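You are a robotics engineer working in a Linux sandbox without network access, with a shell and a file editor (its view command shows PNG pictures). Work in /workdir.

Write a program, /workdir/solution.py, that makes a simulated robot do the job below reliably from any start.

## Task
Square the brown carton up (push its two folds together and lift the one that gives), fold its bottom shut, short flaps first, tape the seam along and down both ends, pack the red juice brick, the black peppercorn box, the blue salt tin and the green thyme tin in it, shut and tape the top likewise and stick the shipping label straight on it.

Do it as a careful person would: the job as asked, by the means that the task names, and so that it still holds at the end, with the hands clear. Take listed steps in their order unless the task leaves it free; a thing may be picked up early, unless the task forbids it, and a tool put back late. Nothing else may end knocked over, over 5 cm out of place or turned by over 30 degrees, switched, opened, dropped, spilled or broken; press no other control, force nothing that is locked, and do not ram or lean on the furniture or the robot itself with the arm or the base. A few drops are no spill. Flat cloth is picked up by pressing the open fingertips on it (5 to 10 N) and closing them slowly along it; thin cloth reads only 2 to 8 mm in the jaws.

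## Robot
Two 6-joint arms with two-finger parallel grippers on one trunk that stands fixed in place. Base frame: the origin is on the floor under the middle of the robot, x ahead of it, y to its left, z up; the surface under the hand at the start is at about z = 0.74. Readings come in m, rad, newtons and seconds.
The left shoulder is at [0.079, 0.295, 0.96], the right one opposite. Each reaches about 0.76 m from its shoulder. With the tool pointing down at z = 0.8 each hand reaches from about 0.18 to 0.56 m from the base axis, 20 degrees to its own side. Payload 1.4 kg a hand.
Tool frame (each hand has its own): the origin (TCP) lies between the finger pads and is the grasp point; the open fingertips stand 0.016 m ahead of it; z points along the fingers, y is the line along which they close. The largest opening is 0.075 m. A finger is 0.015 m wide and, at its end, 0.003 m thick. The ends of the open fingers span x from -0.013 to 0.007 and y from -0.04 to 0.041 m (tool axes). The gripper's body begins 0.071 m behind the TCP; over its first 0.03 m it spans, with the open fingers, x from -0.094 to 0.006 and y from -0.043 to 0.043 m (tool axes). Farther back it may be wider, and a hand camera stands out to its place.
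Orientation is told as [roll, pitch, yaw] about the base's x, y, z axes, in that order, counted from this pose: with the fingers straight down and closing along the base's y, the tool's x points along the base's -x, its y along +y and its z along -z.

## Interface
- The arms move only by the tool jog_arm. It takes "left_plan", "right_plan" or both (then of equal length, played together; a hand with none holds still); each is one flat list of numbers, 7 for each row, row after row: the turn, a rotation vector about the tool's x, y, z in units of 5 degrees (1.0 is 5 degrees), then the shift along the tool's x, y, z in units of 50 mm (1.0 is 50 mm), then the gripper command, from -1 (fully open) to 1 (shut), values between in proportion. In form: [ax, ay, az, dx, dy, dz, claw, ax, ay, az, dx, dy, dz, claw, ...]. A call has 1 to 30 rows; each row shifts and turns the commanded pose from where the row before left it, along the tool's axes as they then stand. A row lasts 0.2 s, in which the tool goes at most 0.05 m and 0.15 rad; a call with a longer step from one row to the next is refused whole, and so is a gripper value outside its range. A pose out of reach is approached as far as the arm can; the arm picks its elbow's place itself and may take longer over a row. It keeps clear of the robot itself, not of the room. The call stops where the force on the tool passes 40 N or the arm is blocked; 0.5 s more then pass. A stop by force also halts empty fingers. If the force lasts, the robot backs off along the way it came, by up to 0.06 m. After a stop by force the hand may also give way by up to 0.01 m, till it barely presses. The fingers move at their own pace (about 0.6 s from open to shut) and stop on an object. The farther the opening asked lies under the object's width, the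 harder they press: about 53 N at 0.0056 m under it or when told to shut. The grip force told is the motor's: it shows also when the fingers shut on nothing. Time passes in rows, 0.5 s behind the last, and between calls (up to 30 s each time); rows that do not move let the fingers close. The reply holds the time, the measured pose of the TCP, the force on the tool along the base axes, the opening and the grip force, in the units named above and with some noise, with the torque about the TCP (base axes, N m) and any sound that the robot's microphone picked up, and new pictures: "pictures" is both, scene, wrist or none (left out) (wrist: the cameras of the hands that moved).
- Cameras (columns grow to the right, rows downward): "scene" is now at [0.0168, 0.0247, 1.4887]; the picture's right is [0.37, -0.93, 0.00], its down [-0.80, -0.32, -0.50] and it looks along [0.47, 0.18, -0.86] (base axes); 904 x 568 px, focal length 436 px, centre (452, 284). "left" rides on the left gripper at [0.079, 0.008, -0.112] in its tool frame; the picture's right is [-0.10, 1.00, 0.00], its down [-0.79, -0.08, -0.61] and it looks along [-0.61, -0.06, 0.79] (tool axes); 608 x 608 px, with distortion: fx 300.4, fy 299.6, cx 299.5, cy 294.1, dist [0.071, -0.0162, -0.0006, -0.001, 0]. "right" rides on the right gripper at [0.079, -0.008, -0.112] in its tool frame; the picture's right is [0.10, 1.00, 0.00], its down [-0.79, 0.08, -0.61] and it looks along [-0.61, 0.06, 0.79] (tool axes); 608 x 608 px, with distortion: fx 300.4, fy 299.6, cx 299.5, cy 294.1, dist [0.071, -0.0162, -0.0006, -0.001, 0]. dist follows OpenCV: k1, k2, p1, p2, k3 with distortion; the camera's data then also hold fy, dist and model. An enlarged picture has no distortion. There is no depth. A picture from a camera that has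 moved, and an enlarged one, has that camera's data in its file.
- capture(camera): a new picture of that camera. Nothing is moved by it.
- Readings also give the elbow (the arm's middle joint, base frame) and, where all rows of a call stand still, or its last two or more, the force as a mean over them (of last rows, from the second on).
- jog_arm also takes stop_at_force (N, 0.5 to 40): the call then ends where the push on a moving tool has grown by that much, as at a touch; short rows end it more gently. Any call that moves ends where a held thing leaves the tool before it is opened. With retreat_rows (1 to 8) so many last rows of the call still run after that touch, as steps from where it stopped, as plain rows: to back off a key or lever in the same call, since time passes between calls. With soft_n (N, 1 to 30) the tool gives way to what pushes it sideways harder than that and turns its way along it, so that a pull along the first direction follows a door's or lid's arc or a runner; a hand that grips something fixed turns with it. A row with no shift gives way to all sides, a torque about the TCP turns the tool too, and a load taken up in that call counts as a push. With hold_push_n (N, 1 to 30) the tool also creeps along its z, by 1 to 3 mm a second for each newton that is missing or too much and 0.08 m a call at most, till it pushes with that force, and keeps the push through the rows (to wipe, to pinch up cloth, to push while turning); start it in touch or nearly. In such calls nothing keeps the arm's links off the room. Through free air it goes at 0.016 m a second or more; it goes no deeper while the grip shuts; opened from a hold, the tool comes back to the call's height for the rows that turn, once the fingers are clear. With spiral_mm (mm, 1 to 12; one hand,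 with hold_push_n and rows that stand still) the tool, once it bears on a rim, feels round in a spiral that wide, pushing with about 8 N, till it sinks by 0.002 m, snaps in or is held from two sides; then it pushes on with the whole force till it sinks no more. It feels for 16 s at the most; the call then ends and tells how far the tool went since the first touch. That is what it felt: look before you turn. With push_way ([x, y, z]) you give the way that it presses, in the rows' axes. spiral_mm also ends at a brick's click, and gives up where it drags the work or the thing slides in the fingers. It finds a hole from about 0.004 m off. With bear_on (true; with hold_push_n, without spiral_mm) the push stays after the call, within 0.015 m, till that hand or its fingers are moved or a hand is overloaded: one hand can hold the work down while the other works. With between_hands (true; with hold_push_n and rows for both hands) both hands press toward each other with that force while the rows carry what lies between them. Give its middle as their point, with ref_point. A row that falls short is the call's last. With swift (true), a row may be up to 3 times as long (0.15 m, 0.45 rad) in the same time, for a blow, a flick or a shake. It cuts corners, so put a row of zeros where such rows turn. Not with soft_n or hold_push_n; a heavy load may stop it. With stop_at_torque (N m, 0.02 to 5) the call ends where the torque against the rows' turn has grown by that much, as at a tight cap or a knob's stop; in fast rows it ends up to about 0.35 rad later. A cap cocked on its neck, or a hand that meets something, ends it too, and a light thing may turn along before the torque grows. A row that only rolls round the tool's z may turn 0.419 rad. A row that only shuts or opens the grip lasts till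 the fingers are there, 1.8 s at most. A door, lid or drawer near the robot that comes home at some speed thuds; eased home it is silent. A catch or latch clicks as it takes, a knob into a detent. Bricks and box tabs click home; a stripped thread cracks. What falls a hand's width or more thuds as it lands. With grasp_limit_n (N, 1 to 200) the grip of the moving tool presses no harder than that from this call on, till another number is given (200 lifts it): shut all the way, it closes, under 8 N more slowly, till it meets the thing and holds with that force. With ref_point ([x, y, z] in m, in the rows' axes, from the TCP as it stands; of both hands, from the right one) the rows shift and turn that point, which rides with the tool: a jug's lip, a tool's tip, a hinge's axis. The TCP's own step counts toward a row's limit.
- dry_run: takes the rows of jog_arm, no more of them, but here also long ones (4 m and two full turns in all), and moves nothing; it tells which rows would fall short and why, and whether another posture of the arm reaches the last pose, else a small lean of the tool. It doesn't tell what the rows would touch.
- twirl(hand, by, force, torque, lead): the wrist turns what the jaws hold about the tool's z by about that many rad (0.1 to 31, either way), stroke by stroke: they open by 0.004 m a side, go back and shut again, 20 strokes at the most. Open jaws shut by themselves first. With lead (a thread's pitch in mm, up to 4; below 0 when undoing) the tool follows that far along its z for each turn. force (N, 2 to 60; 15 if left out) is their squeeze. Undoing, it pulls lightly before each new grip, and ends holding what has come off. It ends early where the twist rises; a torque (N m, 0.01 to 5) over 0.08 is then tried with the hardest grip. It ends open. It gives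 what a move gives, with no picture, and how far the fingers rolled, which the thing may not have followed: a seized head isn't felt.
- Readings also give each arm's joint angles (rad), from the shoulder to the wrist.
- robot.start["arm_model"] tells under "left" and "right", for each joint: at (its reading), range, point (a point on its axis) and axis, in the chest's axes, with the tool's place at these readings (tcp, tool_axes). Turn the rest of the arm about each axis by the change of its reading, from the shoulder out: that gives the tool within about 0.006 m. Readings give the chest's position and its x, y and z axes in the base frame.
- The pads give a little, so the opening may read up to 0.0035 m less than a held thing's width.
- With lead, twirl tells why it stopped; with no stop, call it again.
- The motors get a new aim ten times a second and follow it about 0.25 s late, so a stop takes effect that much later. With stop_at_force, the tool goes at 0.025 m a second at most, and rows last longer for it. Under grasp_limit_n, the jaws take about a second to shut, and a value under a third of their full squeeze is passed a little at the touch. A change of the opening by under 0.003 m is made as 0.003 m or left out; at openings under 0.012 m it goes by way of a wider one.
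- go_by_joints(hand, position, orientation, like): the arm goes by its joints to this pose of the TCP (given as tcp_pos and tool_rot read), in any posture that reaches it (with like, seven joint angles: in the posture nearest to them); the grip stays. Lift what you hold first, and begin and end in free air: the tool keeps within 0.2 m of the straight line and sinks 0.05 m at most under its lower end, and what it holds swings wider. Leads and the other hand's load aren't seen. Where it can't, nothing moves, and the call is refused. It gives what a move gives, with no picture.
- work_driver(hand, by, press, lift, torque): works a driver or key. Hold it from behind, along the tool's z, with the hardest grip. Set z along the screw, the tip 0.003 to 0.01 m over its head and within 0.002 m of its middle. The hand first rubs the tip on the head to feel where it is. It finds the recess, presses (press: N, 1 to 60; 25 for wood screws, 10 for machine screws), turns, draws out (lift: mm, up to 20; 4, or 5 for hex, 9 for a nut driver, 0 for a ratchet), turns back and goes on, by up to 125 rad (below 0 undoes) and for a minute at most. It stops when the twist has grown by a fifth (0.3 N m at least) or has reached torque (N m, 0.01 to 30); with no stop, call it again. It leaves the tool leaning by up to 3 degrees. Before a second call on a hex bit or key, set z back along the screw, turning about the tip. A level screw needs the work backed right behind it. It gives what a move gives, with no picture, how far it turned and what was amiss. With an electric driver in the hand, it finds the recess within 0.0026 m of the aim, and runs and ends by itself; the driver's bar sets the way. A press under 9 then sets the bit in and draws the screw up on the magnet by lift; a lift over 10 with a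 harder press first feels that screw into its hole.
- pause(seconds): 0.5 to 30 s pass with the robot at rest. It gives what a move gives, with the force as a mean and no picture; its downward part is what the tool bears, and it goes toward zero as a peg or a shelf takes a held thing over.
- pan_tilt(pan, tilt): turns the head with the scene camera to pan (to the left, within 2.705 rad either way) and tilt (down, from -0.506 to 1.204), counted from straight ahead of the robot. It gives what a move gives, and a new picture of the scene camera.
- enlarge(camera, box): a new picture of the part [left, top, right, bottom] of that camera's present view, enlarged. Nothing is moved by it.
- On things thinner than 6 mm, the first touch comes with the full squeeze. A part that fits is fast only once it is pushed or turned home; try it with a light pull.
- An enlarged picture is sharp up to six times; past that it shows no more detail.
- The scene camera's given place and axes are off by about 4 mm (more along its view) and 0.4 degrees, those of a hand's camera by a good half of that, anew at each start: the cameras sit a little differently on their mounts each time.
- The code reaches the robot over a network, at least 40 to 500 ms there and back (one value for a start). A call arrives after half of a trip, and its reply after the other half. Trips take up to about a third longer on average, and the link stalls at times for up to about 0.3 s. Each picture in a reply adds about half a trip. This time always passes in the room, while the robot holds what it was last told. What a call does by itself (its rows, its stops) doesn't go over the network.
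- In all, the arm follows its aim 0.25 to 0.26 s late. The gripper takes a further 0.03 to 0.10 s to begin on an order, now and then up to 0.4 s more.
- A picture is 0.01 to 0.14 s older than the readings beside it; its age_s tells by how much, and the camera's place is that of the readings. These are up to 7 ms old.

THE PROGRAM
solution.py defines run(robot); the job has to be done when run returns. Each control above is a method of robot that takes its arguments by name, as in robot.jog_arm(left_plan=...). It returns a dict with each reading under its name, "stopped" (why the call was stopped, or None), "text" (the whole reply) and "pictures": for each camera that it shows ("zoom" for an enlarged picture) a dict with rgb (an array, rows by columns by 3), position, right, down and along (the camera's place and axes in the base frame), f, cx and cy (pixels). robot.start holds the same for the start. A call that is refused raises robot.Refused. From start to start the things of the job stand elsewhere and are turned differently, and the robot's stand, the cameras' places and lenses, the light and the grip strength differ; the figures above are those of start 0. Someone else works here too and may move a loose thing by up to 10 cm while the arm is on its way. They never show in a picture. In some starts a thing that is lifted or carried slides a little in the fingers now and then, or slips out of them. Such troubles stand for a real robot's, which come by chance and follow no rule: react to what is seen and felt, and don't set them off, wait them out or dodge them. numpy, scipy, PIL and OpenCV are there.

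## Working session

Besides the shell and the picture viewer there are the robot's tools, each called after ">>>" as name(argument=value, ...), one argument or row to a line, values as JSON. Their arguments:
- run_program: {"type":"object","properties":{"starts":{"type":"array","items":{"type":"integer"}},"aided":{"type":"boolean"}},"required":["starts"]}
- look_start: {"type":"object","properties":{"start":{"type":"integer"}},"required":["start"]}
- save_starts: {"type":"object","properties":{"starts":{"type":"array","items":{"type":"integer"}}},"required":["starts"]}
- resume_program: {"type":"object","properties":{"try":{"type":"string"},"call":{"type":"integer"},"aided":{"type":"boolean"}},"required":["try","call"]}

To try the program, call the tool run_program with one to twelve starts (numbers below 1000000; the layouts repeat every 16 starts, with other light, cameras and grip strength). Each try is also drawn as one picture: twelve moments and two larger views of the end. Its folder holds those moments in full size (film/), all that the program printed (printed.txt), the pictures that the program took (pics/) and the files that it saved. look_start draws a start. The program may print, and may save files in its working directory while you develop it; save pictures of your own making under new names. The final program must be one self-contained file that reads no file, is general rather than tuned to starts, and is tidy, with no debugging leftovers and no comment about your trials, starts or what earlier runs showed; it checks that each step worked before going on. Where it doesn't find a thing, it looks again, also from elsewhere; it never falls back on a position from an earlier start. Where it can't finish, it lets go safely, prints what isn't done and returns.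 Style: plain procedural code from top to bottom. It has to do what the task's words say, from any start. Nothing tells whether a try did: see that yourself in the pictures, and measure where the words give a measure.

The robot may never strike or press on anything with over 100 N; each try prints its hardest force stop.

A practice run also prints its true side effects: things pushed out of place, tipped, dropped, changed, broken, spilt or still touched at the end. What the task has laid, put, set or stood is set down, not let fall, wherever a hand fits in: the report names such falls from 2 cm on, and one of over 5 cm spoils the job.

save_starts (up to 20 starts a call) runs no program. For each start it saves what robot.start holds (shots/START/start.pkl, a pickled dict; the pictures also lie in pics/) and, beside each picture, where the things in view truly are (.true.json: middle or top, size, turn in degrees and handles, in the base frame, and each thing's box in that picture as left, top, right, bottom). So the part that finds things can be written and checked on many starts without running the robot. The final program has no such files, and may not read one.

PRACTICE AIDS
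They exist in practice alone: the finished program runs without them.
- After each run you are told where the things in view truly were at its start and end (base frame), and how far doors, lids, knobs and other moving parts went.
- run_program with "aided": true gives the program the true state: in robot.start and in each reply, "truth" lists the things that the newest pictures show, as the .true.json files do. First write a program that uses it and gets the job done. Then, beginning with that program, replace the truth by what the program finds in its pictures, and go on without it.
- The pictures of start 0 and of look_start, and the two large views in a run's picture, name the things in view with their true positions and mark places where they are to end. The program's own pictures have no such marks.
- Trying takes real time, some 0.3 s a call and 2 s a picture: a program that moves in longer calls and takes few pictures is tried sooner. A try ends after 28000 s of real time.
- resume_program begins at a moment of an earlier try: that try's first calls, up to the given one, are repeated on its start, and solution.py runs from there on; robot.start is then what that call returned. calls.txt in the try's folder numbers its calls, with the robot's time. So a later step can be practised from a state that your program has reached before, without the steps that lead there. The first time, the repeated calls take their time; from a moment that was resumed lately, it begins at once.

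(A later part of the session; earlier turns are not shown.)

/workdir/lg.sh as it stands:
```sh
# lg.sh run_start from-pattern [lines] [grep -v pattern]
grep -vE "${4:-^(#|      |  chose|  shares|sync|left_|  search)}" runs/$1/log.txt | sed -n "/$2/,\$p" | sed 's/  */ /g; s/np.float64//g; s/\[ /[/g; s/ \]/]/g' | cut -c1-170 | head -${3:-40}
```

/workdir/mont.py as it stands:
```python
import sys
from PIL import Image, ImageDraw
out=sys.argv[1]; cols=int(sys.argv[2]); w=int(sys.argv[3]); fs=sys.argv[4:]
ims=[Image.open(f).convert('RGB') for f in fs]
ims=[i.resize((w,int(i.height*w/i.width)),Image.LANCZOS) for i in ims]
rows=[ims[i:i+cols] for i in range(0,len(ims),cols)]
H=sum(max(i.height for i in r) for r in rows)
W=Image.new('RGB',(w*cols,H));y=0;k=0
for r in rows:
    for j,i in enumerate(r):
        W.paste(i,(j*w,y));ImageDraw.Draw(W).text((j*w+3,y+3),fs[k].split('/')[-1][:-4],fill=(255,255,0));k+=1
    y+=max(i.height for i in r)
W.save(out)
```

>>> run_program(
  starts=[16,17,20,21,30],
  aided=true,
)

```text
start 16: the program ran to its end; ended at 1599 s after 963 calls; force stops 0; side effects: green thyme tin was let fall 2 cm into its place; picture: runs/098_start16/film.png
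truly, at the start (base frame, m): brown carton middle [0.449, -0.025, 0.742], turned -124.0 degrees; red juice brick middle [0.367, 0.168, 0.758], turned -97.0 degrees; brown carton inside top [0.41, 0.001, 0.818], turned -124.0 degrees; black peppercorn box middle [0.488, 0.368, 0.755], turned 29.0 degrees; blue salt tin middle [0.378, 0.344, 0.76], turned 135.0 degrees; green thyme tin middle [0.45, 0.18, 0.759], turned -50.0 degrees; shipping label middle [0.592, 0.208, 0.815], turned -95.0 degrees; brown carton back bottom flap middle [0.289, -0.098, 0.751], turned to 0.0 degrees (shut 90.0, open 0.0); brown carton right bottom flap middle [0.276, -0.125, 0.744], turned to -0.0 degrees (shut 90.0, open 0.0); brown carton front bottom flap middle [0.373, 0.026, 0.742], turned to 0.0 degrees (shut 90.0, open 0.0); brown carton left bottom flap middle [0.394, 0.049, 0.748], turned to 0.0 degrees (shut 90.0, open 0.0); brown carton back wall middle [0.365, -0.149, 0.751], turned to 178.0 degrees (shut 90.0, open 0.0); brown carton left wall middle [0.466, 0.0, 0.748], turned to 2.0 degrees (shut 90.0, open 0.0); brown carton back top flap middle [0.441, -0.2, 0.751], turned to 0.0 degrees (shut 90.0, open 0.0); brown carton front top flap middle [0.525, -0.076, 0.742], turned to 0.0 degrees (shut 90.0, open 0.0); brown carton left top flap middle [0.538, -0.049, 0.748], turned to 0.0 degrees (shut 90.0, open 0.0)
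truly, at the end (base frame, m): brown carton middle [0.482, 0.025, 0.795], turned -29.0 degrees; red juice brick middle [0.414, 0.009, 0.765], turned -28.0 degrees; blue salt tin middle [0.478, -0.02, 0.766], turned 105.0 degrees; green thyme tin middle [0.443, -0.092, 0.765], turned -92.0 degrees; shipping label middle [0.592, 0.208, 0.815], turned -95.0 degrees; brown carton back top flap middle [0.409, -0.11, 0.886], turned to 1.2 degrees (shut 90.0, open 0.0); red tape gun middle [0.273, -0.488, 0.769], turned 18.0 degrees; purple shallot pot middle [0.3, -0.57, 0.76], turned 90.0 degrees; blue thyme pot middle [0.375, -0.57, 0.76], turned 90.0 degrees
truly, parts that move: brown carton back bottom flap turns from 90 (shut) to 0 (open) degrees: 0 at the start, -101.1 to 90.3 on the way, 90 at the end; brown carton right bottom flap turns from 90 (shut) to 0 (open) degrees: -0 at the start, -0 to 99.1 on the way, 89.7 at the end; brown carton front bottom flap turns from 90 (shut) to 0 (open) degrees: 0 at the start, -6.7 to 90.3 on the way, 90 at the end; brown carton left bottom flap turns from 90 (shut) to 0 (open) degrees: 0 at the start, 0 to 109.1 on the way, 89.7 at the end; brown carton back wall turns from 90 (shut) to 0 (open) degrees: 178 at the start, 45 to 178 on the way, 90.2 at the end; brown carton left wall turns from 90 (shut) to 0 (open) degrees: 2 at the start, 2 to 135 on the way, 89.8 at the end; brown carton back top flap turns from 90 (shut) to 0 (open) degrees: 0 at the start, -0.8 to 5.5 on the way, 1.2 at the end; brown carton front top flap turns from 90 (shut) to 0 (open) degrees: 0 at the start, -85.3 to 2.4 on the way, -32.3 at the end
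Stopped, as the flap is not in the hand. Not done: folding the top, taping the top, sticking the label on, putting the gun back.

start 17: the program ran to its end; ended at 1290 s after 809 calls; force stops 0; side effects: green thyme tin was let fall 2 cm into its place; picture: runs/098_start17/film.png
truly, at the start (base frame, m): brown carton middle [0.413, 0.04, 0.742], turned -105.0 degrees; red juice brick middle [0.348, 0.387, 0.758], turned 56.0 degrees; brown carton inside top [0.368, 0.053, 0.818], turned -105.0 degrees; black peppercorn box middle [0.453, 0.229, 0.755], turned -18.0 degrees; blue salt tin middle [0.536, 0.399, 0.76], turned -25.0 degrees; green thyme tin middle [0.343, 0.261, 0.759], turned 39.0 degrees; shipping label middle [0.557, 0.246, 0.815], turned -96.0 degrees; brown carton back bottom flap middle [0.286, -0.081, 0.751], turned to 0.0 degrees (shut 90.0, open 0.0); brown carton front bottom flap middle [0.325, 0.064, 0.742], turned to 0.0 degrees (shut 90.0, open 0.0); brown carton left bottom flap middle [0.337, 0.092, 0.748], turned to 0.0 degrees (shut 90.0, open 0.0); brown carton back wall middle [0.375, -0.104, 0.751], turned to 178.0 degrees (shut 90.0, open 0.0); brown carton left wall middle [0.421, 0.07, 0.748], turned to 2.0 degrees (shut 90.0, open 0.0); brown carton back top flap middle [0.463, -0.128, 0.751], turned to 0.0 degrees (shut 90.0, open 0.0); brown carton front top flap middle [0.502, 0.017, 0.742], turned to 0.0 degrees (shut 90.0, open 0.0); brown carton left top flap middle [0.506, 0.047, 0.748], turned to 0.0 degrees (shut 90.0, open 0.0); label feeder middle [0.583, 0.244, 0.777], turned -96.0 degrees
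truly, at the end (base frame, m): brown carton middle [0.447, 0.033, 0.795], turned -20.0 degrees; blue salt tin middle [0.451, -0.012, 0.766], turned -41.0 degrees; green thyme tin middle [0.444, -0.086, 0.766], turned -12.0 degrees; shipping label middle [0.557, 0.246, 0.815], turned -96.0 degrees; brown carton back top flap middle [0.395, -0.111, 0.886], turned to 1.5 degrees (shut 90.0, open 0.0); red tape gun middle [0.255, -0.435, 0.769], turned 27.0 degrees; purple shallot pot middle [0.3, -0.52, 0.76], turned 90.0 degrees; blue thyme pot middle [0.375, -0.52, 0.76], turned 90.0 degrees
truly, parts that move: brown carton back bottom flap turns from 90 (shut) to 0 (open) degrees: 0 at the start, -87.7 to 90.3 on the way, 90 at the end; brown carton front bottom flap turns from 90 (shut) to 0 (open) degrees: 0 at the start, -1.8 to 90.3 on the way, 90 at the end; brown carton left bottom flap turns from 90 (shut) to 0 (open) degrees: 0 at the start, 0 to 112.1 on the way, 89.7 at the end; brown carton back wall turns from 90 (shut) to 0 (open) degrees: 178 at the start, 45 to 178 on the way, 90.2 at the end; brown carton left wall turns from 90 (shut) to 0 (open) degrees: 2 at the start, 2 to 135 on the way, 89.8 at the end; brown carton back top flap turns from 90 (shut) to 0 (open) degrees: 0 at the start, -1.9 to 7.1 on the way, 1.5 at the end; brown carton front top flap turns from 90 (shut) to 0 (open) degrees: 0 at the start, -87.9 to 4.8 on the way, -43.8 at the end; brown carton left top flap turns from 90 (shut) to 0 (open) degrees: 0 at the start, -107.1 to 91.1 on the way, 39.1 at the end
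Stopped, as the flap is not in the hand. Not done: folding the top, taping the top, sticking the label on, putting the gun back.

start 20: the program ran to its end; ended at 1353 s after 880 calls; force stops 0; side effects: green thyme tin was let fall 2 cm into its place; picture: runs/098_start20/film.png
truly, at the start (base frame, m): brown carton middle [0.459, 0.059, 0.742], turned -111.0 degrees; red juice brick middle [0.337, 0.388, 0.758], turned 155.0 degrees; brown carton inside top [0.415, 0.075, 0.818], turned -111.0 degrees; black peppercorn box middle [0.408, 0.307, 0.755], turned 179.0 degrees; blue salt tin middle [0.515, 0.23, 0.76], turned -92.0 degrees; green thyme tin middle [0.543, 0.374, 0.759], turned 81.0 degrees; shipping label middle [0.619, 0.225, 0.815], turned -108.0 degrees; brown carton back bottom flap middle [0.32, -0.049, 0.751], turned to 0.0 degrees (shut 90.0, open 0.0); brown carton back wall middle [0.406, -0.081, 0.751], turned to 178.0 degrees (shut 90.0, open 0.0); brown carton front bottom flap middle [0.374, 0.091, 0.742], turned to 0.0 degrees (shut 90.0, open 0.0); brown carton left bottom flap middle [0.389, 0.118, 0.748], turned to 0.0 degrees (shut 90.0, open 0.0); brown carton left wall middle [0.47, 0.087, 0.748], turned to 2.0 degrees (shut 90.0, open 0.0); brown carton back top flap middle [0.491, -0.114, 0.751], turned to 0.0 degrees (shut 90.0, open 0.0); brown carton front top flap middle [0.545, 0.026, 0.742], turned to 0.0 degrees (shut 90.0, open 0.0); brown carton left top flap middle [0.552, 0.055, 0.748], turned to 0.0 degrees (shut 90.0, open 0.0); red tape gun middle [0.481, -0.293, 0.769], turned 13.0 degrees
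truly, at the end (base frame, m): brown carton middle [0.459, 0.034, 0.795], turned -23.0 degrees; green thyme tin middle [0.457, -0.092, 0.766], turned 55.0 degrees; shipping label middle [0.449, -0.015, 0.85], turned -111.0 degrees; purple shallot pot middle [0.35, -0.52, 0.76], turned 90.0 degrees; blue thyme pot middle [0.425, -0.52, 0.76], turned 90.0 degrees; red tape gun middle [0.473, -0.294, 0.769], turned 14.0 degrees; brown carton back top flap middle [0.414, -0.073, 0.848], turned to 90.2 degrees (shut 90.0, open 0.0); green chives pot middle [0.35, -0.595, 0.76], turned 90.0 degrees; brown carton back wall middle [0.399, -0.108, 0.795], turned to 90.1 degrees (shut 90.0, open 0.0)
truly, parts that move: brown carton back bottom flap turns from 90 (shut) to 0 (open) degrees: 0 at the start, -88.3 to 90.3 on the way, 90 at the end; brown carton back wall turns from 90 (shut) to 0 (open) degrees: 178 at the start, 45 to 178 on the way, 90.1 at the end; brown carton front bottom flap turns from 90 (shut) to 0 (open) degrees: 0 at the start, -4.5 to 90.3 on the way, 90 at the end; brown carton left bottom flap turns from 90 (shut) to 0 (open) degrees: 0 at the start, 0 to 107.8 on the way, 89.7 at the end; brown carton left wall turns from 90 (shut) to 0 (open) degrees: 2 at the start, 2 to 135 on the way, 89.9 at the end; brown carton back top flap turns from 90 (shut) to 0 (open) degrees: 0 at the start, -2.5 to 90.3 on the way, 90.2 at the end; brown carton front top flap turns from 90 (shut) to 0 (open) degrees: 0 at the start, -90 to 90.3 on the way, 90.2 at the end; brown carton left top flap turns from 90 (shut) to 0 (open) degrees: 0 at the start, -108.2 to 97.3 on the way, 89.9 at the end

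start 21: the program ran to its end; ended at 1187 s after 699 calls; force stops 0; side effects: none; picture: runs/098_start21/film.png
truly, at the start (base frame, m): brown carton middle [0.355, 0.0, 0.742], turned -90.0 degrees; red juice brick middle [0.269, 0.156, 0.758], turned -179.0 degrees; brown carton inside top [0.308, 0.0, 0.818], turned -90.0 degrees; black peppercorn box middle [0.411, 0.278, 0.755], turned 103.0 degrees; blue salt tin middle [0.408, 0.142, 0.76], turned 12.0 degrees; green thyme tin middle [0.258, 0.366, 0.759], turned -17.0 degrees; shipping label middle [0.5, 0.2, 0.815], turned -90.0 degrees; brown carton front bottom flap middle [0.264, 0.0, 0.742], turned to 0.0 degrees (shut 90.0, open 0.0); brown carton left bottom flap middle [0.268, 0.03, 0.748], turned to 0.0 degrees (shut 90.0, open 0.0); brown carton back bottom flap middle [0.264, -0.15, 0.751], turned to 0.0 degrees (shut 90.0, open 0.0); brown carton left wall middle [0.355, 0.03, 0.748], turned to 2.0 degrees (shut 90.0, open 0.0); brown carton back wall middle [0.355, -0.15, 0.751], turned to 178.0 degrees (shut 90.0, open 0.0); brown carton left top flap middle [0.442, 0.03, 0.748], turned to 0.0 degrees (shut 90.0, open 0.0); brown carton front top flap middle [0.446, 0.0, 0.742], turned to 0.0 degrees (shut 90.0, open 0.0); brown carton back top flap middle [0.446, -0.15, 0.751], turned to 0.0 degrees (shut 90.0, open 0.0); label feeder middle [0.526, 0.2, 0.777], turned -90.0 degrees
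truly, at the end (base frame, m): brown carton middle [0.401, -0.08, 0.795], turned 156.0 degrees; red juice brick middle [0.269, 0.156, 0.758], turned -179.0 degrees; brown carton inside top [0.432, -0.01, 0.748], turned 156.0 degrees; black peppercorn box middle [0.411, 0.278, 0.755], turned 103.0 degrees; blue salt tin middle [0.252, -0.143, 0.76], turned -154.0 degrees; green thyme tin middle [0.258, 0.366, 0.759], turned -17.0 degrees; shipping label middle [0.5, 0.2, 0.815], turned -90.0 degrees; brown carton right top flap middle [0.306, 0.046, 0.867], turned to -52.9 degrees (shut 90.0, open 0.0); brown carton back top flap middle [0.474, 0.084, 0.877], turned to -41.6 degrees (shut 90.0, open 0.0); red tape gun middle [0.226, -0.485, 0.769], turned 29.0 degrees; brown carton front top flap middle [0.401, -0.079, 0.886], turned to 1.4 degrees (shut 90.0, open 0.0); blue thyme pot middle [0.325, -0.57, 0.76], turned 90.0 degrees; purple shallot pot middle [0.25, -0.57, 0.76], turned 90.0 degrees
truly, parts that move: brown carton front bottom flap turns from 90 (shut) to 0 (open) degrees: 0 at the start, -1.4 to 90.3 on the way, 90.1 at the end; brown carton left bottom flap turns from 90 (shut) to 0 (open) degrees: 0 at the start, -0.2 to 106.3 on the way, 89.8 at the end; brown carton back bottom flap turns from 90 (shut) to 0 (open) degrees: 0 at the start, -87.4 to 90.3 on the way, 90.1 at the end; brown carton left wall turns from 90 (shut) to 0 (open) degrees: 2 at the start, 2 to 135 on the way, 89.9 at the end; brown carton back wall turns from 90 (shut) to 0 (open) degrees: 178 at the start, 45 to 178 on the way, 90.1 at the end; brown carton left top flap turns from 90 (shut) to 0 (open) degrees: 0 at the start, -5.5 to 2.2 on the way, 1.4 at the end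; brown carton front top flap turns from 90 (shut) to 0 (open) degrees: 0 at the start, -0.7 to 2.1 on the way, 1.4 at the end; brown carton back top flap turns from 90 (shut) to 0 (open) degrees: 0 at the start, -84 to 1.9 on the way, -41.6 at the end
Stopped, as the hands cannot reach that. Not done: packing, folding the top, taping the top, sticking the label on, putting the gun back.

start 30: the program ran to its end; ended at 768 s after 406 calls; force stops 0; side effects: kit carton front bottom is still touched; picture: runs/098_start30/film.png
truly, at the start (base frame, m): brown carton middle [0.507, 0.003, 0.742], turned -91.0 degrees; red juice brick middle [0.378, 0.316, 0.758], turned 0.0 degrees; brown carton inside top [0.46, 0.004, 0.818], turned -91.0 degrees; black peppercorn box middle [0.57, 0.316, 0.755], turned -2.0 degrees; blue salt tin middle [0.445, 0.172, 0.76], turned -84.0 degrees; green thyme tin middle [0.563, 0.22, 0.759], turned -60.0 degrees; shipping label middle [0.651, 0.18, 0.815], turned -87.0 degrees; brown carton front bottom flap middle [0.416, 0.005, 0.742], turned to 0.0 degrees (shut 90.0, open 0.0); brown carton back bottom flap middle [0.414, -0.145, 0.751], turned to 0.0 degrees (shut 90.0, open 0.0); brown carton left bottom flap middle [0.42, 0.035, 0.748], turned to 0.0 degrees (shut 90.0, open 0.0); brown carton right bottom flap middle [0.418, -0.176, 0.744], turned to -0.0 degrees (shut 90.0, open 0.0); brown carton left wall middle [0.508, 0.034, 0.748], turned to 2.0 degrees (shut 90.0, open 0.0); brown carton back wall middle [0.506, -0.146, 0.751], turned to 178.0 degrees (shut 90.0, open 0.0); brown carton left top flap middle [0.595, 0.033, 0.748], turned to 0.0 degrees (shut 90.0, open 0.0); label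 feeder middle [0.677, 0.182, 0.777], turned -87.0 degrees; brown carton front top flap middle [0.599, 0.002, 0.742], turned to 0.0 degrees (shut 90.0, open 0.0)
truly, at the end (base frame, m): brown carton middle [0.195, -0.034, 0.801], turned -91.0 degrees; red juice brick middle [0.378, 0.316, 0.758], turned 0.0 degrees; brown carton inside top [0.236, -0.032, 0.881], turned -91.0 degrees; black peppercorn box middle [0.57, 0.316, 0.755], turned -2.0 degrees; blue salt tin middle [0.453, 0.204, 0.76], turned -97.0 degrees; green thyme tin middle [0.563, 0.22, 0.759], turned -60.0 degrees; shipping label middle [0.651, 0.18, 0.815], turned -87.0 degrees; brown carton right bottom flap middle [0.226, -0.104, 0.899], turned to 64.3 degrees (shut 90.0, open 0.0); brown carton back bottom flap middle [0.276, -0.031, 0.956], turned to 6.0 degrees (shut 90.0, open 0.0); red tape gun middle [0.351, -0.482, 0.769], turned 27.0 degrees; brown carton back wall middle [0.327, -0.034, 0.881], turned to 90.1 degrees (shut 90.0, open 0.0); brown carton left bottom flap middle [0.228, 0.041, 0.895], turned to 63.7 degrees (shut 90.0, open 0.0); purple shallot pot middle [0.4, -0.57, 0.76], turned 90.0 degrees
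truly, parts that move: brown carton front bottom flap turns from 90 (shut) to 0 (open) degrees: 0 at the start, -2.5 to 4.3 on the way, 1.4 at the end; brown carton back bottom flap turns from 90 (shut) to 0 (open) degrees: 0 at the start, -87.7 to 58.6 on the way, 6 at the end; brown carton left bottom flap turns from 90 (shut) to 0 (open) degrees: 0 at the start, 0 to 102.6 on the way, 63.7 at the end; brown carton right bottom flap turns from 90 (shut) to 0 (open) degrees: -0 at the start, -0.1 to 97.6 on the way, 64.3 at the end; brown carton left wall turns from 90 (shut) to 0 (open) degrees: 2 at the start, 2 to 135 on the way, 89.9 at the end; brown carton back wall turns from 90 (shut) to 0 (open) degrees: 178 at the start, 45 to 178 on the way, 90.1 at the end; brown carton left top flap turns from 90 (shut) to 0 (open) degrees: 0 at the start, -26.9 to 1.3 on the way, -26.9 at the end; brown carton front top flap turns from 90 (shut) to 0 (open) degrees: 0 at the start, 0 to 2.2 on the way, 0.3 at the end
Stopped, as a flap is stuck. Not done: folding the bottom, taping the bottom, turning the carton over, packing, folding the top, taping the top, sticking the label on, putting the gun back.
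```

```bash
cd /workdir && ls runs/098_start20/pics/*zoom.png | tail -3; python mont.py /tmp/m.jpg 3 430 $(ls runs/098_start20/pics/*zoom.png | tail -5 | head -3) ; grep -h "label \|TROUBLE" runs/098_start20/log.txt | sed 's/  */ /g' | cut -c1-150 | tail -12; cat src/h_pack.py
```

```text
runs/098_start20/pics/901_zoom.png
runs/098_start20/pics/903_zoom.png
runs/098_start20/pics/921_zoom.png
STEP lay_label 808 1252
 at label 1.00 [0.617 0.224 0.815] -18 err [-2 -1 0] -0.2
 at label 1.00 [0.617 0.224 0.815] -18 err [-2 -1 0] -0.2
 label lifted (array([0.044, 0.279, 0.023]), 4, 34, [0.85, 0.909]) tip [0.008 0.278 0.048] [-2. -0.2 0.9] 0.0
 label above (array([0.005, 0.003, 0.044]), 0, 41, [0.866, 0.936]) tip [-0.028 0.001 0.073] [-3.2 0.8 2.1] 0.0
 at label 0.00 [0.616 0.219 0.815] -21 err [173 227 -86] 0.9
 label held 0.77 [-0.011 0.003 -0.007] -1.5
 label laid (array([ 0.018, -0.002, 0.004]), 1, 3, [0.85, 0.872]) tip [-0.026 -0.005 0.007] [-0.5 0.4 0.4] 0.0
 label free (array([ 0.013, -0.001, -0.007]), 1, 0, [0.85, 0.851]) tip [-0.255 0.311 0.28 ] [-0. -0.3 0.5] 0.014
 label lies 1.0 [ 0.01 -0.005 0. ] 1.4
 label dabbed (array([ 0.015, -0.002, -0.007]), 1, 0, [0.85, 0.851]) tip [-0.252 0.311 0.281] [ 0.3 -0.2 0. ] 0.014
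 label lies 1.0 [ 0.01 -0.005 0. ] 1.4
# ---- packing
FLOOR = TABLE + 2 * BOARD + 0.001
SLOTS = {'red juice brick': (-0.05, 0.034), 'black peppercorn box': (-0.05, -0.034), 'blue salt tin': (0.035, 0.034), 'green thyme tin': (0.035, -0.034)}
def bending_ways(K, flaps, i, angle):
    boards = panels(K, S['skew'], flaps); F, half = boards.pop(8 + (i + 2) % 4); sense = np.sign(angle)
    steps = [turned(flaps, 1, {i: a}) for a in np.linspace(flaps[1, i], angle * D, 9)]
    def way(*how):
        T = pinch(half[0], *how)
        return [shifted(T, -0.05 * T[:3, 2]), T]
    R, rating = pick('right', F, ways(way, (1, -1), (120, 105, 135), half[0] - V(0.012, 0.027), (1, -1)), 0.012, width=0.03, skip=['arm'], carton=boards); yield R, rating, steps
    pitches = [(p, q) for p in (55, 45) for q in (40, 50)] if sense > 0 else [(p, q) for p in (0, -10, -20, -30) for q in (-20, -30)]
    L, rating = sweep('left', K, i, steps, 0.02 + 0.015 * (sense > 0), 0.058, pitches, ROLLS, (0, -0.02, 0.02), R, V(-0.04, 0, 0.13) if i % 2 else V(0, 0, 0.09), sense); yield L, rating, steps
def bend_flap(i, angle):
    """Hold the carton by the opposite top flap, and bend this one to this angle, from which it springs back."""
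    K = S['K']; ((above, hold), _, steps), (L, _, _) = best(*bending_ways(K, S['flaps'], i, angle))
    pinch_flap('right', above, hold)
    width, force = (0.035, 3) if angle > 0 else (0.02, 5 if i % 2 else 7)
    travel('left', L[0], width); follow(K, {'left': (i, L, width, force)}, steps, hold, np.sign(angle))
    go('left', L[-3], L[-4], L[-5], L[-1]); push('right', hold, 0 * Z); jaws('right', 0.03); go('right', above)
    set_carton(K, S['skew'], turned(steps[-1], 1, {i: min(angle, 0) / 2 * D}))
def bend(i, angle):
    work(lambda: bend_flap(i, angle), lambda: measure(1, some_flaps(1, [i], 10)) and (S['flaps'][1, i] < -25 * D if angle < 0 else S['flaps'][1, i] > -15 * D))
def item_grip(half, lean, turn):
    """The hand's pose in an item's frame: the jaws close along its y, on its upper part."""
    return frame(rz(turn * D), 0 * Z) @ tool(lean, 0, 180, (half[0] - half[1]) * 0.5, 0, half[2] - 0.02)
def item_balls(half): return np.column_stack([np.vstack([CORNERS, CORNERS[::2] * V(1, 0, 1), CORNERS[::2] * V(0, 1, 1)]) * (half - 0.006), np.full(16, 0.006)])
def jaws_for(half): return min(2 * half[1] + 0.022, 0.075)
LEANS = 0, 8, 15, 22, -8, 32
def taking_way(name, G, lean):
    """The best way down onto this item in this frame, with the fingers leaning so far."""
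    half = S['things'][name][0][1]; turns = range(0, 360, 20) if abs(half[0] - half[1]) < 0.001 else (0, 180)
    return pick('left', G, ways(lambda t: [shifted(item_grip(half, lean, t), z * Z) for z in (0.08, 0)], turns), 0.008, width=jaws_for(half), skip=[name])
def take_item(name, lean):
    G, half = S['things'][name][0]; (_, grip), _ = best(taking_way(name, G, lean))[0]
    take('left', name, inv(G) @ grip, jaws_for(half), 2 * half[1], 10); carry('left', inv(item_grip(half, lean, 0)), item_balls(half)); S['load']['left'] = Z, 0 * Z
    go('left', shifted(pose('left'), 0.08 * Z))
def move_item(name, work):
    """Set an item down on a free spot, far from the place of the work."""
    def carry_item():
        locate(name); G, half = S['things'][name][0]; lean = search(lambda a: [taking_way(name, G, a)[1]], LEANS, np.arange(6) * 0.02)[0]
        def rate(T):
            yield min(inside(T[:3, 3]) - 0.04, clearance([(shifted(T, half[2] * Z), half)], name) - 0.02) / 0.03
            yield from (taking_way(name, T, lean)[1], taking_way(name, T, 8)[1])
        spots = [frame(rz(heading(p - BASE['left'])), p) for p in spread_over(S['at']['table'] @ offset(0, 0, half[2]), TOP[1], 0.025) if 0.22 < norm((p - BASE['left'])[:2]) < 0.52 and p[0] > 0.2]
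        goal = search(rate, spots, [0.5 - min(norm((T - work)[:2, 3]), 0.5) for T in spots])[0]; (_, down), _ = best(taking_way(name, goal, lean))[0]
        P('  item', name, np.round(G[:2, 3], 3), np.round(goal[:2, 3], 3), lean)  # dev
        take_item(name, lean); S['taken']['left'] = name, down @ inv(S['taken']['left'][2]) @ S['taken']['left'][1], down; put_back('left')
    def seen():
        park(); locate(name)
        return True
    persist(carry_item, seen, strict=True)
def plan_room(rate, choices, prices):
    """The best choice, its rating, and the items that have to be moved for it, if that helps much."""
    choice, rating = search(rate, choices, prices); items = {name: S['things'].pop(name) for name in ITEMS if name in S['things'] and rating < 0.75}; in_the_way = []
    other, better = search(rate, choices, prices) if items else (choice, rating)
    if better > rating + 0.25:
        choice, rating = other, better
        for name in items:
            S['things'][name] = items[name]
            if search(rate, [choice], [0])[1] < rating - 0.15: in_the_way.append(name); del S['things'][name]
    S['things'].update(items)
    return choice, rating, in_the_way
def make_room(rate, choices, prices):
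    """The best of these frames for the carton and its rating, with the items moved out of its way."""
    choice, rating, in_the_way = plan_room(rate, choices, prices)
    for name in in_the_way: move_item(name, choice)
    return choice, rating
def packing_ways(name, lean):
    """The best way to take this item with the fingers leaning so far, and to set it into the carton."""
    G, half = S['things'][name][0]; K = S['K']; grip = item_grip(half, lean, 0)
    yield taking_way(name, G, lean)
    def way(tilt, pitch, turn, du):
        T = frame(rx(tilt * D) @ ry(pitch * D) @ rz(turn * D), V(*SLOTS[name], FLOOR - TABLE + half[2] + 0.015) + du * X) @ grip; entry = tool(15, 0, 180, -0.06, 0, 0.215)
        over = shifted(T, V(0, -T[1, 2] * 0.03, 0.04))
        return [entry, tool(15, 0, 180, -0.02, 0, 0.16), between(tool(15, 0, 180, -0.02, 0, 0.16), over, 0.6), over, T]
    options = ways(way, np.sign(SLOTS[name][1]) * V(12, 17, 22), (0, 6, -6, 12), (0, 10, -10), (0, 0.006, -0.006)); carry('left', inv(grip), item_balls(half))
    rated = pick('left', place(*K[:2, 3], heading(np.sign(K[0, 0]) * K[:3, 0])), options, 0.01, width=2 * half[1] + 0.008, skip=[name]); carry('left', None, None)
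    yield rated
def put_in(name):
    """Take an item gently with the left hand, and set it down in its corner of the carton."""
    def plan(): return search(lambda a: (r for _, r in packing_ways(name, a)), LEANS, np.arange(6) * 0.02)
    def lower():
        go('left', way[1]); servo('left', way[1], 1); go('left', *way[2:4], speed=0.08); servo('left', way[3], limit=6)
        go('left', shifted(way[4], -0.008 * Z), speed=0.05); T = pose('left') @ inv(item_grip(half, lean, 0))
        loc(np.eye(4), name)  # dev
        if T[2, 3] > FLOOR + half[2] + 0.022 or opening('left') < half[1]: raise Failed('the %s does not get to the bottom' % name)
        release('left', 2 * half[1] + 0.01); S['packed'].append(name)
        S['things'].setdefault('packed', []).append(box(frame(rz(heading(T[:3, 0])), V(*T[:2, 3], FLOOR + half[2])), *2 * half))
        P('   item', TR[name], np.round(T[:3, 3], 3))  # dev
    locate(name); lean, rating = plan()
    if rating < 0.5 and rating < max(list(packing_ways(name, a))[1][1] for a in LEANS) - 0.25: move_item(name, S['K']); lean, rating = plan()
    _, (way, _) = best(*packing_ways(name, lean)); half = S['things'][name][0][1]
    take_item(name, lean); travel('left', way[0], speed=0.15); trouble = attempt(lower)
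    go('left', *[T for T in way[:0:-1] if T[2, 3] > tip('left')[2] - 0.015], way[0])
    if trouble: raise Failed(trouble)
def pack():
    """Spread the top flaps that are in the way, put the items in, and raise the near flap again."""
    near = ends(S['K'])[0]; S['packed'] = []
    bend(sides(S['K'], (0, 2))[0], -85); bend(near, -110)
    mark('spread')  # dev
    for name in SLOTS: persist(lambda: put_in(name), lambda: measure() and name in S['packed'])
    del S['things']['packed']
    mark('filled')  # dev
    bend(near, 55)
```

View /tmp/m.jpg

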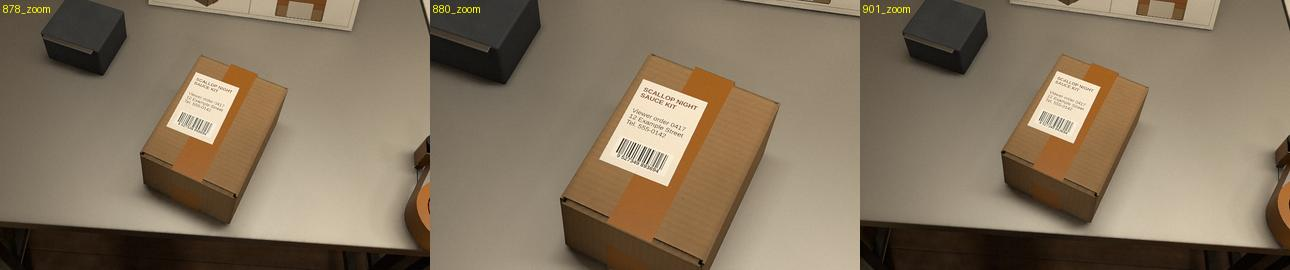

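```bash
cd /workdir && cat > dg.sh <<'EOF'
# dg.sh run_start from [width] [to]: compact digest with choices
sh lg.sh $1 "$2" 1500 '^(#|      |  shares|sync|left_|  search|   ft|  roller)' | grep -v "^ chose.* 0.0\(1[0-9]*\|2\|08\|05\|04\) {}" | sed "/${4:-^ZZZ}/q" | sed 's/^ T \([^ ]*\) (\[\([^]]*\)\], \([-0-9]*\).0, \([0-9]*\)) */\1 \2 \3,\4 /; s/^ T \([^ ]*\) None */\1 /; s/ [rl]w:[0-9]*//g; s/== measured/M/; s/front wall err.* K/K/; s/long axis //; s/; the commanded.*//; s/bf:/:/g; s/tf:/^/g; s/, /,/g; s/(\([-0-9.]*\))/\1/g; s/\([ ,[(-]\)0\./\1./g; s/.reach.: (\([-.0-9]*,[0-9]*\),[^)]*)/reach \1/' | grep -v "^turn\|^ T \|^(\|^${SKIP:-ZZZ}\|^ chose.* -1\.0\| item {" | tr '\n' '|' | tr -d "'" | cut -c1-${3:-2000}; echo
EOF
SKIP='fold\|press' sh dg.sh 098_start16 'MARK filled' 2500; echo; SKIP='fold\|press' sh dg.sh 098_start17 'MARK filled' 2000; echo; grep -h "   item {" runs/098_start{16,17,20}/log.txt | sed "s/.*'name': '\([a-z]*\).*'centre': \(\[[^]]*\]\).*'tilt': \([0-9]*\).*} /\1 \2 \3 /"
```

```text
MARK filled 785|STEP placed_step 785 1321| M .74 K [.431 -.017 .801] 161.4 skew 90.0 [[90,87,76,90],[-39,0,6,4]]|MARK s8 808|BEGIN folding the top 808 1358|STEP placed_step 808 1358| chose right [30,.02,-90,0] .0088 {reach .09,5,carton: (.01,5)}| M .76 K [.434 -.016 .801] 160.4 skew 89.9 [[90,86,75,90],[-38,45,1,4]]|STEP placed_step 825 1384| chose right [-30,0,90,0] .0078 {carton: (.008,5)}| M .74 K [.431 -.015 .801] 160.1 skew 90.1 [[90,86,75,90],[-38,45,0,53]]|MARK creased1 842|STEP placed_step 842 1413| chose left [70,-.078,-90,1] .0111 {carton: (.011,9)}|held .461,.055,.795 -20,90 f:90 f^-42 l:90 l^88 r:90 r^90|!! stopped in row 6 (left hand): the arm was blocked|TROUBLE stopped in row 6 (left hand): the arm was blocked| M .75 K [.432 -.014 .801] 160.9 skew 89.9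 [[90,86,76,90],[-29,92,0,93]]|STEP placed_step 872 1457| chose right [(0,0),-15.0,.034,90] .0038 {carton: (.004,2)}| chose left [(55,55),15,.022,-90] .0077 {arm: (.008,2)}| chose left [70,-.078,-90,1] .0117 {carton: (.012,9)}|held .484,.033,.795 -27,90 f:90 f^-32 l:90 l^70 r:90 r^79|TROUBLE the flap is not in the hand| chose left [1,0] .0026 {carton: (.003,0)}| M .83 K [.445 -.033 .801] 153.2 skew 91.0 [[90,86,77,90],[-29,92,0,93]]|STEP placed_step 897 1497| chose right [(0,0),-15.0,.034,90] .0034 {carton: (.003,2)}| chose left [(55,55),15,.022,-90] .0061 {arm: (.006,2)}|held .503,.01,.795 -35,90 f:90 f^-32 l:90 l^80 r:90 r^79|TROUBLE the flap is not in the hand| M .84 K [.455 -.051 .801] 144.9 skew 91.4 [[90,86,77,90],[-29,92,0,93]]|STEP placed_step 922 1537|STEP <lambda> 922 1537| chose left [1,-15,.05,1] -1.1207 {reach -1.21,8,table: (.008,1),carton: (-.014,2),self: (-.038,0)}| chose left [1,45,0,1] -.0106 {reach .03,10,carton: (-.011,1),label: (-.008,0)}| chose right [1,105,0,1] -.0242 {reach .02,10,carton: (-.024,8)}| move left [.435 -.025 .801] 160 1.0|down .463,.043,.795 -21,90 f:90 f^-32 l^47 r:90 r^53| M .77 K [.432 -.027 .801] 159.4 skew 90.6 [[90,87,81,90],[-29,92,0,94]]| chose right [(0,0),-15.0,.034,90] .0022 {carton: (.002,2)}| chose left [(55,55),15,.022,-90] .0066 {arm: (.007,2)}| chose left [70,-.088,-90,1] .0109 {self: (.011,10)}|held .482,.025,.795 -28,90 f:90 f^-32 l:90 l^66 r:90 r^79|TROUBLE the flap is not in the hand| M .85 K [.442 -.041 .801] 151.8 skew 91.3 [[90,87,81,90],[-29,92,0,93]]|TROUBLE the flap is not in the hand|FAILED folding the top the flap is not in the hand|


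MARK filled 721|STEP placed_step 721 1155| M .71 K [.419 -.038 .803] 160.3 skew 89.8 [[86,87,76,89],[-39,0,12,4]]|MARK s8 747|BEGIN folding the top 747 1190|STEP placed_step 747 1190| chose right [45,.04,-90,0] .0032 {carton: (.003,5)}| M .71 K [.418 -.037 .803] 160.1 skew 89.7 [[86,87,75,89],[-39,0,12,4]]|STEP placed_step 767 1221| chose right [45,.04,-90,0] .003 {carton: (.003,5)}|TROUBLE the flap is not in the hand| M .70 K [.418 -.037 .803] 160.1 skew 89.7 [[86,87,75,89],[-39,0,12,4]]|STEP placed_step 778 1241| chose right [45,.04,-90,0] .0031 {carton: (.003,5)}|TROUBLE the flap is not in the hand| chose right [1,.5] .0047 {carton: (.005,0)}| M .70 K [.418 -.037 .803] 160.1 skew 89.7 [[86,87,75,89],[-39,0,12,4]]|STEP placed_step 789 1259| chose right [45,.04,-90,0] .0029 {carton: (.003,5)}|TROUBLE the flap is not in the hand| chose left [1,0] .0028 {reach .03,1}| M .71 K [.418 -.037 .803] 160.1 skew 89.8 [[86,87,75,89],[-39,0,12,4]]|TROUBLE the flap is not in the hand| chose left [1,0] .0015 {reach .01,1}|FAILED folding the top the flap is not in the hand|


red [0.394, 0.028, 0.765] 0 [0.395 0.026 0.779]
black [0.375, -0.036, 0.762] 0 [ 0.382 -0.037  0.781]
blue [0.467, 0.007, 0.766] 7 [0.474 0.001 0.783]
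green [0.44, -0.066, 0.765] 7 [ 0.451 -0.061  0.787]
red [0.386, 0.007, 0.765] 0 [0.387 0.008 0.779]
black [0.367, -0.057, 0.762] 0 [ 0.368 -0.055  0.779]
blue [0.469, -0.02, 0.767] 0 [ 0.467 -0.021  0.782]
green [0.451, -0.089, 0.766] 0 [ 0.448 -0.083  0.788]
red [0.397, 0.005, 0.765] 0 [0.399 0.004 0.777]
black [0.38, -0.058, 0.762] 0 [ 0.376 -0.056  0.781]
blue [0.471, -0.02, 0.767] 8 [ 0.473 -0.021  0.777]
green [0.464, -0.094, 0.766] 0 [ 0.457 -0.084  0.786]
```

```bash
cd /workdir && SKIP='fold\|press' sh dg.sh 098_start21 'MARK spread' 1500; echo;  sh dg.sh 098_start30 'MARK creased0' 1800
```

```text
MARK spread 639|STEP <lambda> 639 1136| at red .82 [.267 .156 .758] 1 err [-2 0 0] -.0| chose left [0] -.0134 {carton: (-.013,1)}| chose left [12.0,0,-10,0] .0037 {carton: (.004,4)}| chose left [0] -.0089 {carton: (-.009,0),self: (-.006,1)}| chose left [17.0,6,10,0] .0033 {carton: (.003,4)}| chose left [0] -.0208 {carton: (-.007,0),self: (-.021,1)}| chose left [12.0,12,0,0] .0019 {carton: (.002,4)}| chose left [0] -.0335 {carton: (-.003,0),self: (-.034,1)}| chose left [12.0,0,-10,0] -.0059 {carton: (-.006,4)}| chose left [0] -.0335 {carton: (-.033,1)}| chose left [12.0,-6,0,-.006] .0018 {carton: (.002,4)}| chose left [0] -.0482 {self: (-.048,1)}| chose left [12.0,6,0,-.006] -.0048 {carton: (-.005,4)}|STEP carry_item 640 1136| at red .81 [.267 .156 .758] 1 err [-2 0 0] -.0| item red juice brick [.267 .156] [.276 .206] 8| chose left [0] -.0089 {carton: (-.009,0),self: (-.006,1)}|TROUBLE the hands cannot reach that| at red .82 [.267 .156 .758] 1 err [-2 0 0] -.1|STEP carry_item 645 1142| at red .82 [.267 .156 .758] 1 err [-2 0 0] -.1| item red juice brick [.267 .156] [.276 .206] 8| chose left [0] -.0089 {carton: (-.009,0),self: (-.006,1)}|TROUBLE the hands cannot reach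 that| at red .80 [.267 .156 .758] 1 err [-2 0 0] -.1|STEP carry_item 650 1147| at red .82 [.267 .156 .758] 1 err [-2 0 0] -.0| item red juice brick [.267 .156] [.276 .206] 8| chose left [0] -.0089 {carton: (-.009,0),self: (-.006,1)}|TROUBLE the hands cannot reach that| at red .82 [.267 .156 .758] 1 err [-2 0 0] -.


MARK creased0 286|STEP placed_step 286 533| chose left [70,-.088,-90,0] .0096 {table: (.01,5)}|fold .385,-.037,.869 -21,90 b:-45 l:50 r:44|fold .385,-.038,.869 -22,90 b:-45 l:65 r:58|fold .385,-.038,.869 -22,90 b:-45 l:82 r:63|fold .385,-.038,.869 -22,90 b:-45 l:102 r:74|fold .385,-.038,.869 -22,90 b:-45 l:102 r:86|fold .385,-.038,.869 -22,90 b:-45 l:102 r:97|held .385,-.038,.869 -22,90 b:-45 l:97 r:98|both .386,-.038,.869 -22,90 b:59 l:86 r:89|press .268,-.085,.858 -61,81 b:18 l:74 r:88|press .247,-.085,.851 -66,80 b:17 l:72 r:88| M .10 K [.415 .035 .869] 158.8 skew 88.0 [[-2,87,44,87],[1,-1,0,1]]|STEP placed_step 328 608| chose left [(35,35),0,.012,90] .0009 {carton: (.001,4),arm: (.006,1)}|fold .18,.006,.813 -90,67 b:6 l:64 l^-2 r:65|fold .181,.007,.812 -90,67 b:6 l:64 r:65|fold .181,.007,.812 -90,67 b:6 l:64 r:65|fold .18,.007,.812 -90,67 b:6 l:64 r:65|fold .18,.007,.811 -90,67 b:6 l:64 r:65|fold .18,.007,.811 -90,67 b:6 l:64 r:65|held .188,.01,.807 -90,62 b:6 l:64 r:66|TROUBLE the flap is not in the hand| M .11 K [.415 .035 .869] 158.8 skew 88.0 [[-2,92,44,92],[1,-1,0,1]]|STEP placed_step 356 661| chose right [(0,0),-20.0,.034,90] .0035 {carton: (.003,2)}| chose left [(55,55),15,.012,-90] -.0007 {carton: (-.001,4),arm: (.004,2)}|fold .192,-.021,.819 -90,69 b:6 l:64 r:65 r^15|fold .193,-.022,.82 -90,69 b:6 l:64 r:65 r^16|fold .193,-.022,.82 -90,69 b:6 l:64 r:65 r^16|fold .189,-.025,.818 -91,69 b:6 l:64 l^-20 r:65|TROUBLE a flap is stuck| M .15 K [.415 .035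 .869] 158.8 skew 88.0 [[-2,92,44,92],[1,-1,0,1]]|STEP placed_step 375 702| chose right [(0,0),-20.0,.034,90] .0035 {carton: (.003,2)}| chose left [(55,55),15,.012,-90] -.0007 {carton: (-.001,4),arm: (.004,2)}|fold .215,-.04,.822 -78,68 b:6 l:64 r:65 r^5|fold .214,-.04,.822 -79,68 b:6 l:64 r:65 r^4|fold .203,-.035,
```

```bash
cd /workdir && f() { sed -n "/T both/,/measured/p" runs/$1/log.txt | sed '/measured/q' | sed 's/  */ /g; s/\[ /[/g; s/ \]/]/g; s/bf:/:/g; s/ [lr]w:[0-9]*//g' | grep -v '^ l \[' | cut -c1-130 | head -$2; }; grep -B4 -m1 "T both" runs/098_start30/log.txt | cut -c1-100; f 098_start30 9; echo;  grep -B4 -m1 "T both" runs/098_start17/log.txt | cut -c1-100; f 098_start17 12; grep -A7 'MARK creased0' runs/098_start30/log.txt | grep chose | tail -2; grep -B1 'MARK creased0' runs/098_start30/log.txt -B2 | head -1 | cut -c1-200
```

```text
#312 t=583.1 r p=[0.4058 0.0709 0.9905] F=[ 0.1  1.4 -2.2] o=0.0000
#313 t=584.5 r p=[0.4061 0.0736 0.9607] F=[-0.1  0.9 -0.7] o=0.0000
#314 t=585.6 r p=[0.4058 0.0748 0.9615] F=[0.  0.3 0.4] o=0.0000
#315 t=587.1 r p=[0.4094 0.077  0.9523] F=[-0.8 -1.6 -2.5] o=0.0000
   T both ([0.386, -0.038, 0.869], -22.0, 90) bbf:59 lbf:86 lw:87 rbf:89 rw:87
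 T both ([0.386, -0.038, 0.869], -22.0, 90) b:59 l:86 r:89
#316 t=589.3 l p=[0.3417 0.0866 0.9268] F=[-0.3 -0.4 0.1] o=0.0111 | r p=[0.3918 0.0555 0.9119] F=[-0.1 -0.9 0.4] o=0.0000
#317 t=590.4 r p=[0.3861 0.0477 0.9062] F=[0.2 -0.3 -0.7] o=0.0000
 T press ([0.268, -0.085, 0.858], -61.0, 81) b:18 l:74 r:88
#318 t=591.6 l p=[0.3431 0.0858 0.9315] F=[-1.3 -0.1 1.4] o=0.0161
#319 t=593.1 l p=[0.3152 0.0565 0.9412] F=[-1.5 -0.1 1.4] o=0.0161
#320 t=594.9 r p=[0.3783 0.0376 0.8867] F=[0.1 0.4 -5.3] o=0.0000
 T press ([0.247, -0.085, 0.851], -66.0, 80) b:17 l:72 r:88
#321 t=598.2 r p=[0.4117 0.078 0.9962] F=[-0.2 0.6 -1.3] o=0.0000

#279 t=459.3 r p=[ 0.4286 -0.0223  0.9918] F=[ 0.8  1.4 -2.7] o=0.0000
#280 t=460.5 r p=[ 0.4278 -0.0208  0.9617] F=[ 0.1  1.  -1.4] o=0.0000
#281 t=461.3 r p=[ 0.4267 -0.0203  0.962 ] F=[-0.1  0.5 -0.3] o=0.0000
#282 t=462.6 r p=[ 0.4304 -0.019   0.9522] F=[-0.5 -0.7 -2.8] o=0.0000
   T both ([0.382, -0.124, 0.869], -23.0, 90) bbf:59 lbf:86 lw:87 rbf:89 rw:87
 T both ([0.382, -0.124, 0.869], -23.0, 90) b:59 l:86 r:89
#283 t=464.7 l p=[0.3398 0.0001 0.9316] F=[-0. 0.3 -2.1] o=0.0097 | r p=[0.4158 -0.0335 0.9195] F=[-0.2 -0.8 -0.9] o=0.0000
#284 t=466.1 r p=[0.4153 -0.0346 0.9185] F=[-0.4 -0.6 -2.7] o=0.0000
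 T press ([0.33, -0.18, 0.869], -35.0, 90) b:24 l:78 r:88
#285 t=467.6 l p=[0.3399 0.0008 0.9327] F=[0.2 -0.1 0.2] o=0.0162
#286 t=468.9 l p=[0.313 -0.0276 0.9457] F=[-1.4 0.8 -0.2] o=0.0162
#287 t=470.5 r p=[0.4114 -0.0391 0.9163] F=[0.9 1. -12.7] o=0.0000
 T press ([0.33, -0.184, 0.869], -34.0, 90) b:27 l:79 r:88
#288 t=473.6 r p=[0.4305 -0.016 0.9945] F=[0.1 0.2 -1.1] o=0.0000
#289 t=478.2 l p=[0.3121 0.3777 1.1343] F=[-0.9 -0.6 1.3] o=0.0162
#290 t=481.0 r p=[0.3233 -0.3797 1.1576] F=[-0.8 0.4 0.1] o=0.0000
 shares [0.1 0.07]
  chose left [70, -0.088, -90, 0] 0.0096 {'table': ((0.01), 5)}
  chose right [-0.025, 28, 180, 180] 0.012 {}
  == measured 0.94 front wall err [-1.  2. -0.] K [0.415 0.035 0.869] long axis 158.8 skew 88.0 [[-2, 45, -44, 43], [1, -1, 0, 1]]
```

```bash
cd /workdir && cat o.py; ls runs/098_start17/*.jpg | tail -3; ls runs/098_start17/pics | tail -6; cat runs/098_start17/pics/$(ls runs/098_start17/pics | grep zoom.json | tail -1); python mont.py /tmp/m.jpg 2 620 $(ls runs/098_start17/fit_???.jpg | tail -1) $(ls runs/098_start16/fit_???.jpg | tail -1)
```

```text
# offline helper: from o import *; load('082_start10','surveyed'); p=pic(file)
import json,glob,time,sys,pickle,re
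for f in sorted(glob.glob('src/*.py')): exec(compile(open(f).read(),f,'exec'),globals())
def P(*a): print(*a)
def load(run,name):
    s,t=pickle.loads(pickle.load(open(sorted(glob.glob('runs/'+run+'*'))[0]+'/marks.pkl','rb'))[name]);S.update(s);TR.clear();TR.update(t)
def joints(h): return S['aim'][h]
def pic(f):
    p=json.load(open(f[:-4]+'.json'));p={k:(np.array(v) if isinstance(v,list) else v) for k,v in p.items()};p['rgb']=cv2.imread(f)[:,:,::-1].copy();p=picture(p)
    if 'zoom' in f or 'scene' in f: p['T']=p['T']@nudge(S.get('head',np.zeros(6)))
    return p
runs/098_start17/fit_777.jpg
runs/098_start17/fit_788.jpg
runs/098_start17/fit_804.jpg
843_zoom.json
843_zoom.png
844_zoom.json
844_zoom.png
845_scene.json
845_scene.png
{"position": [0.0242, 0.0036, 1.4917], "right": [0.0512, -0.9987, 0.0], "down": [-0.8406, -0.0431, -0.5399], "along": [0.5392, 0.0277, -0.8417], "f": 1026.1, "cx": 375.9, "cy": 225.8, "age_s": 0.035}
```

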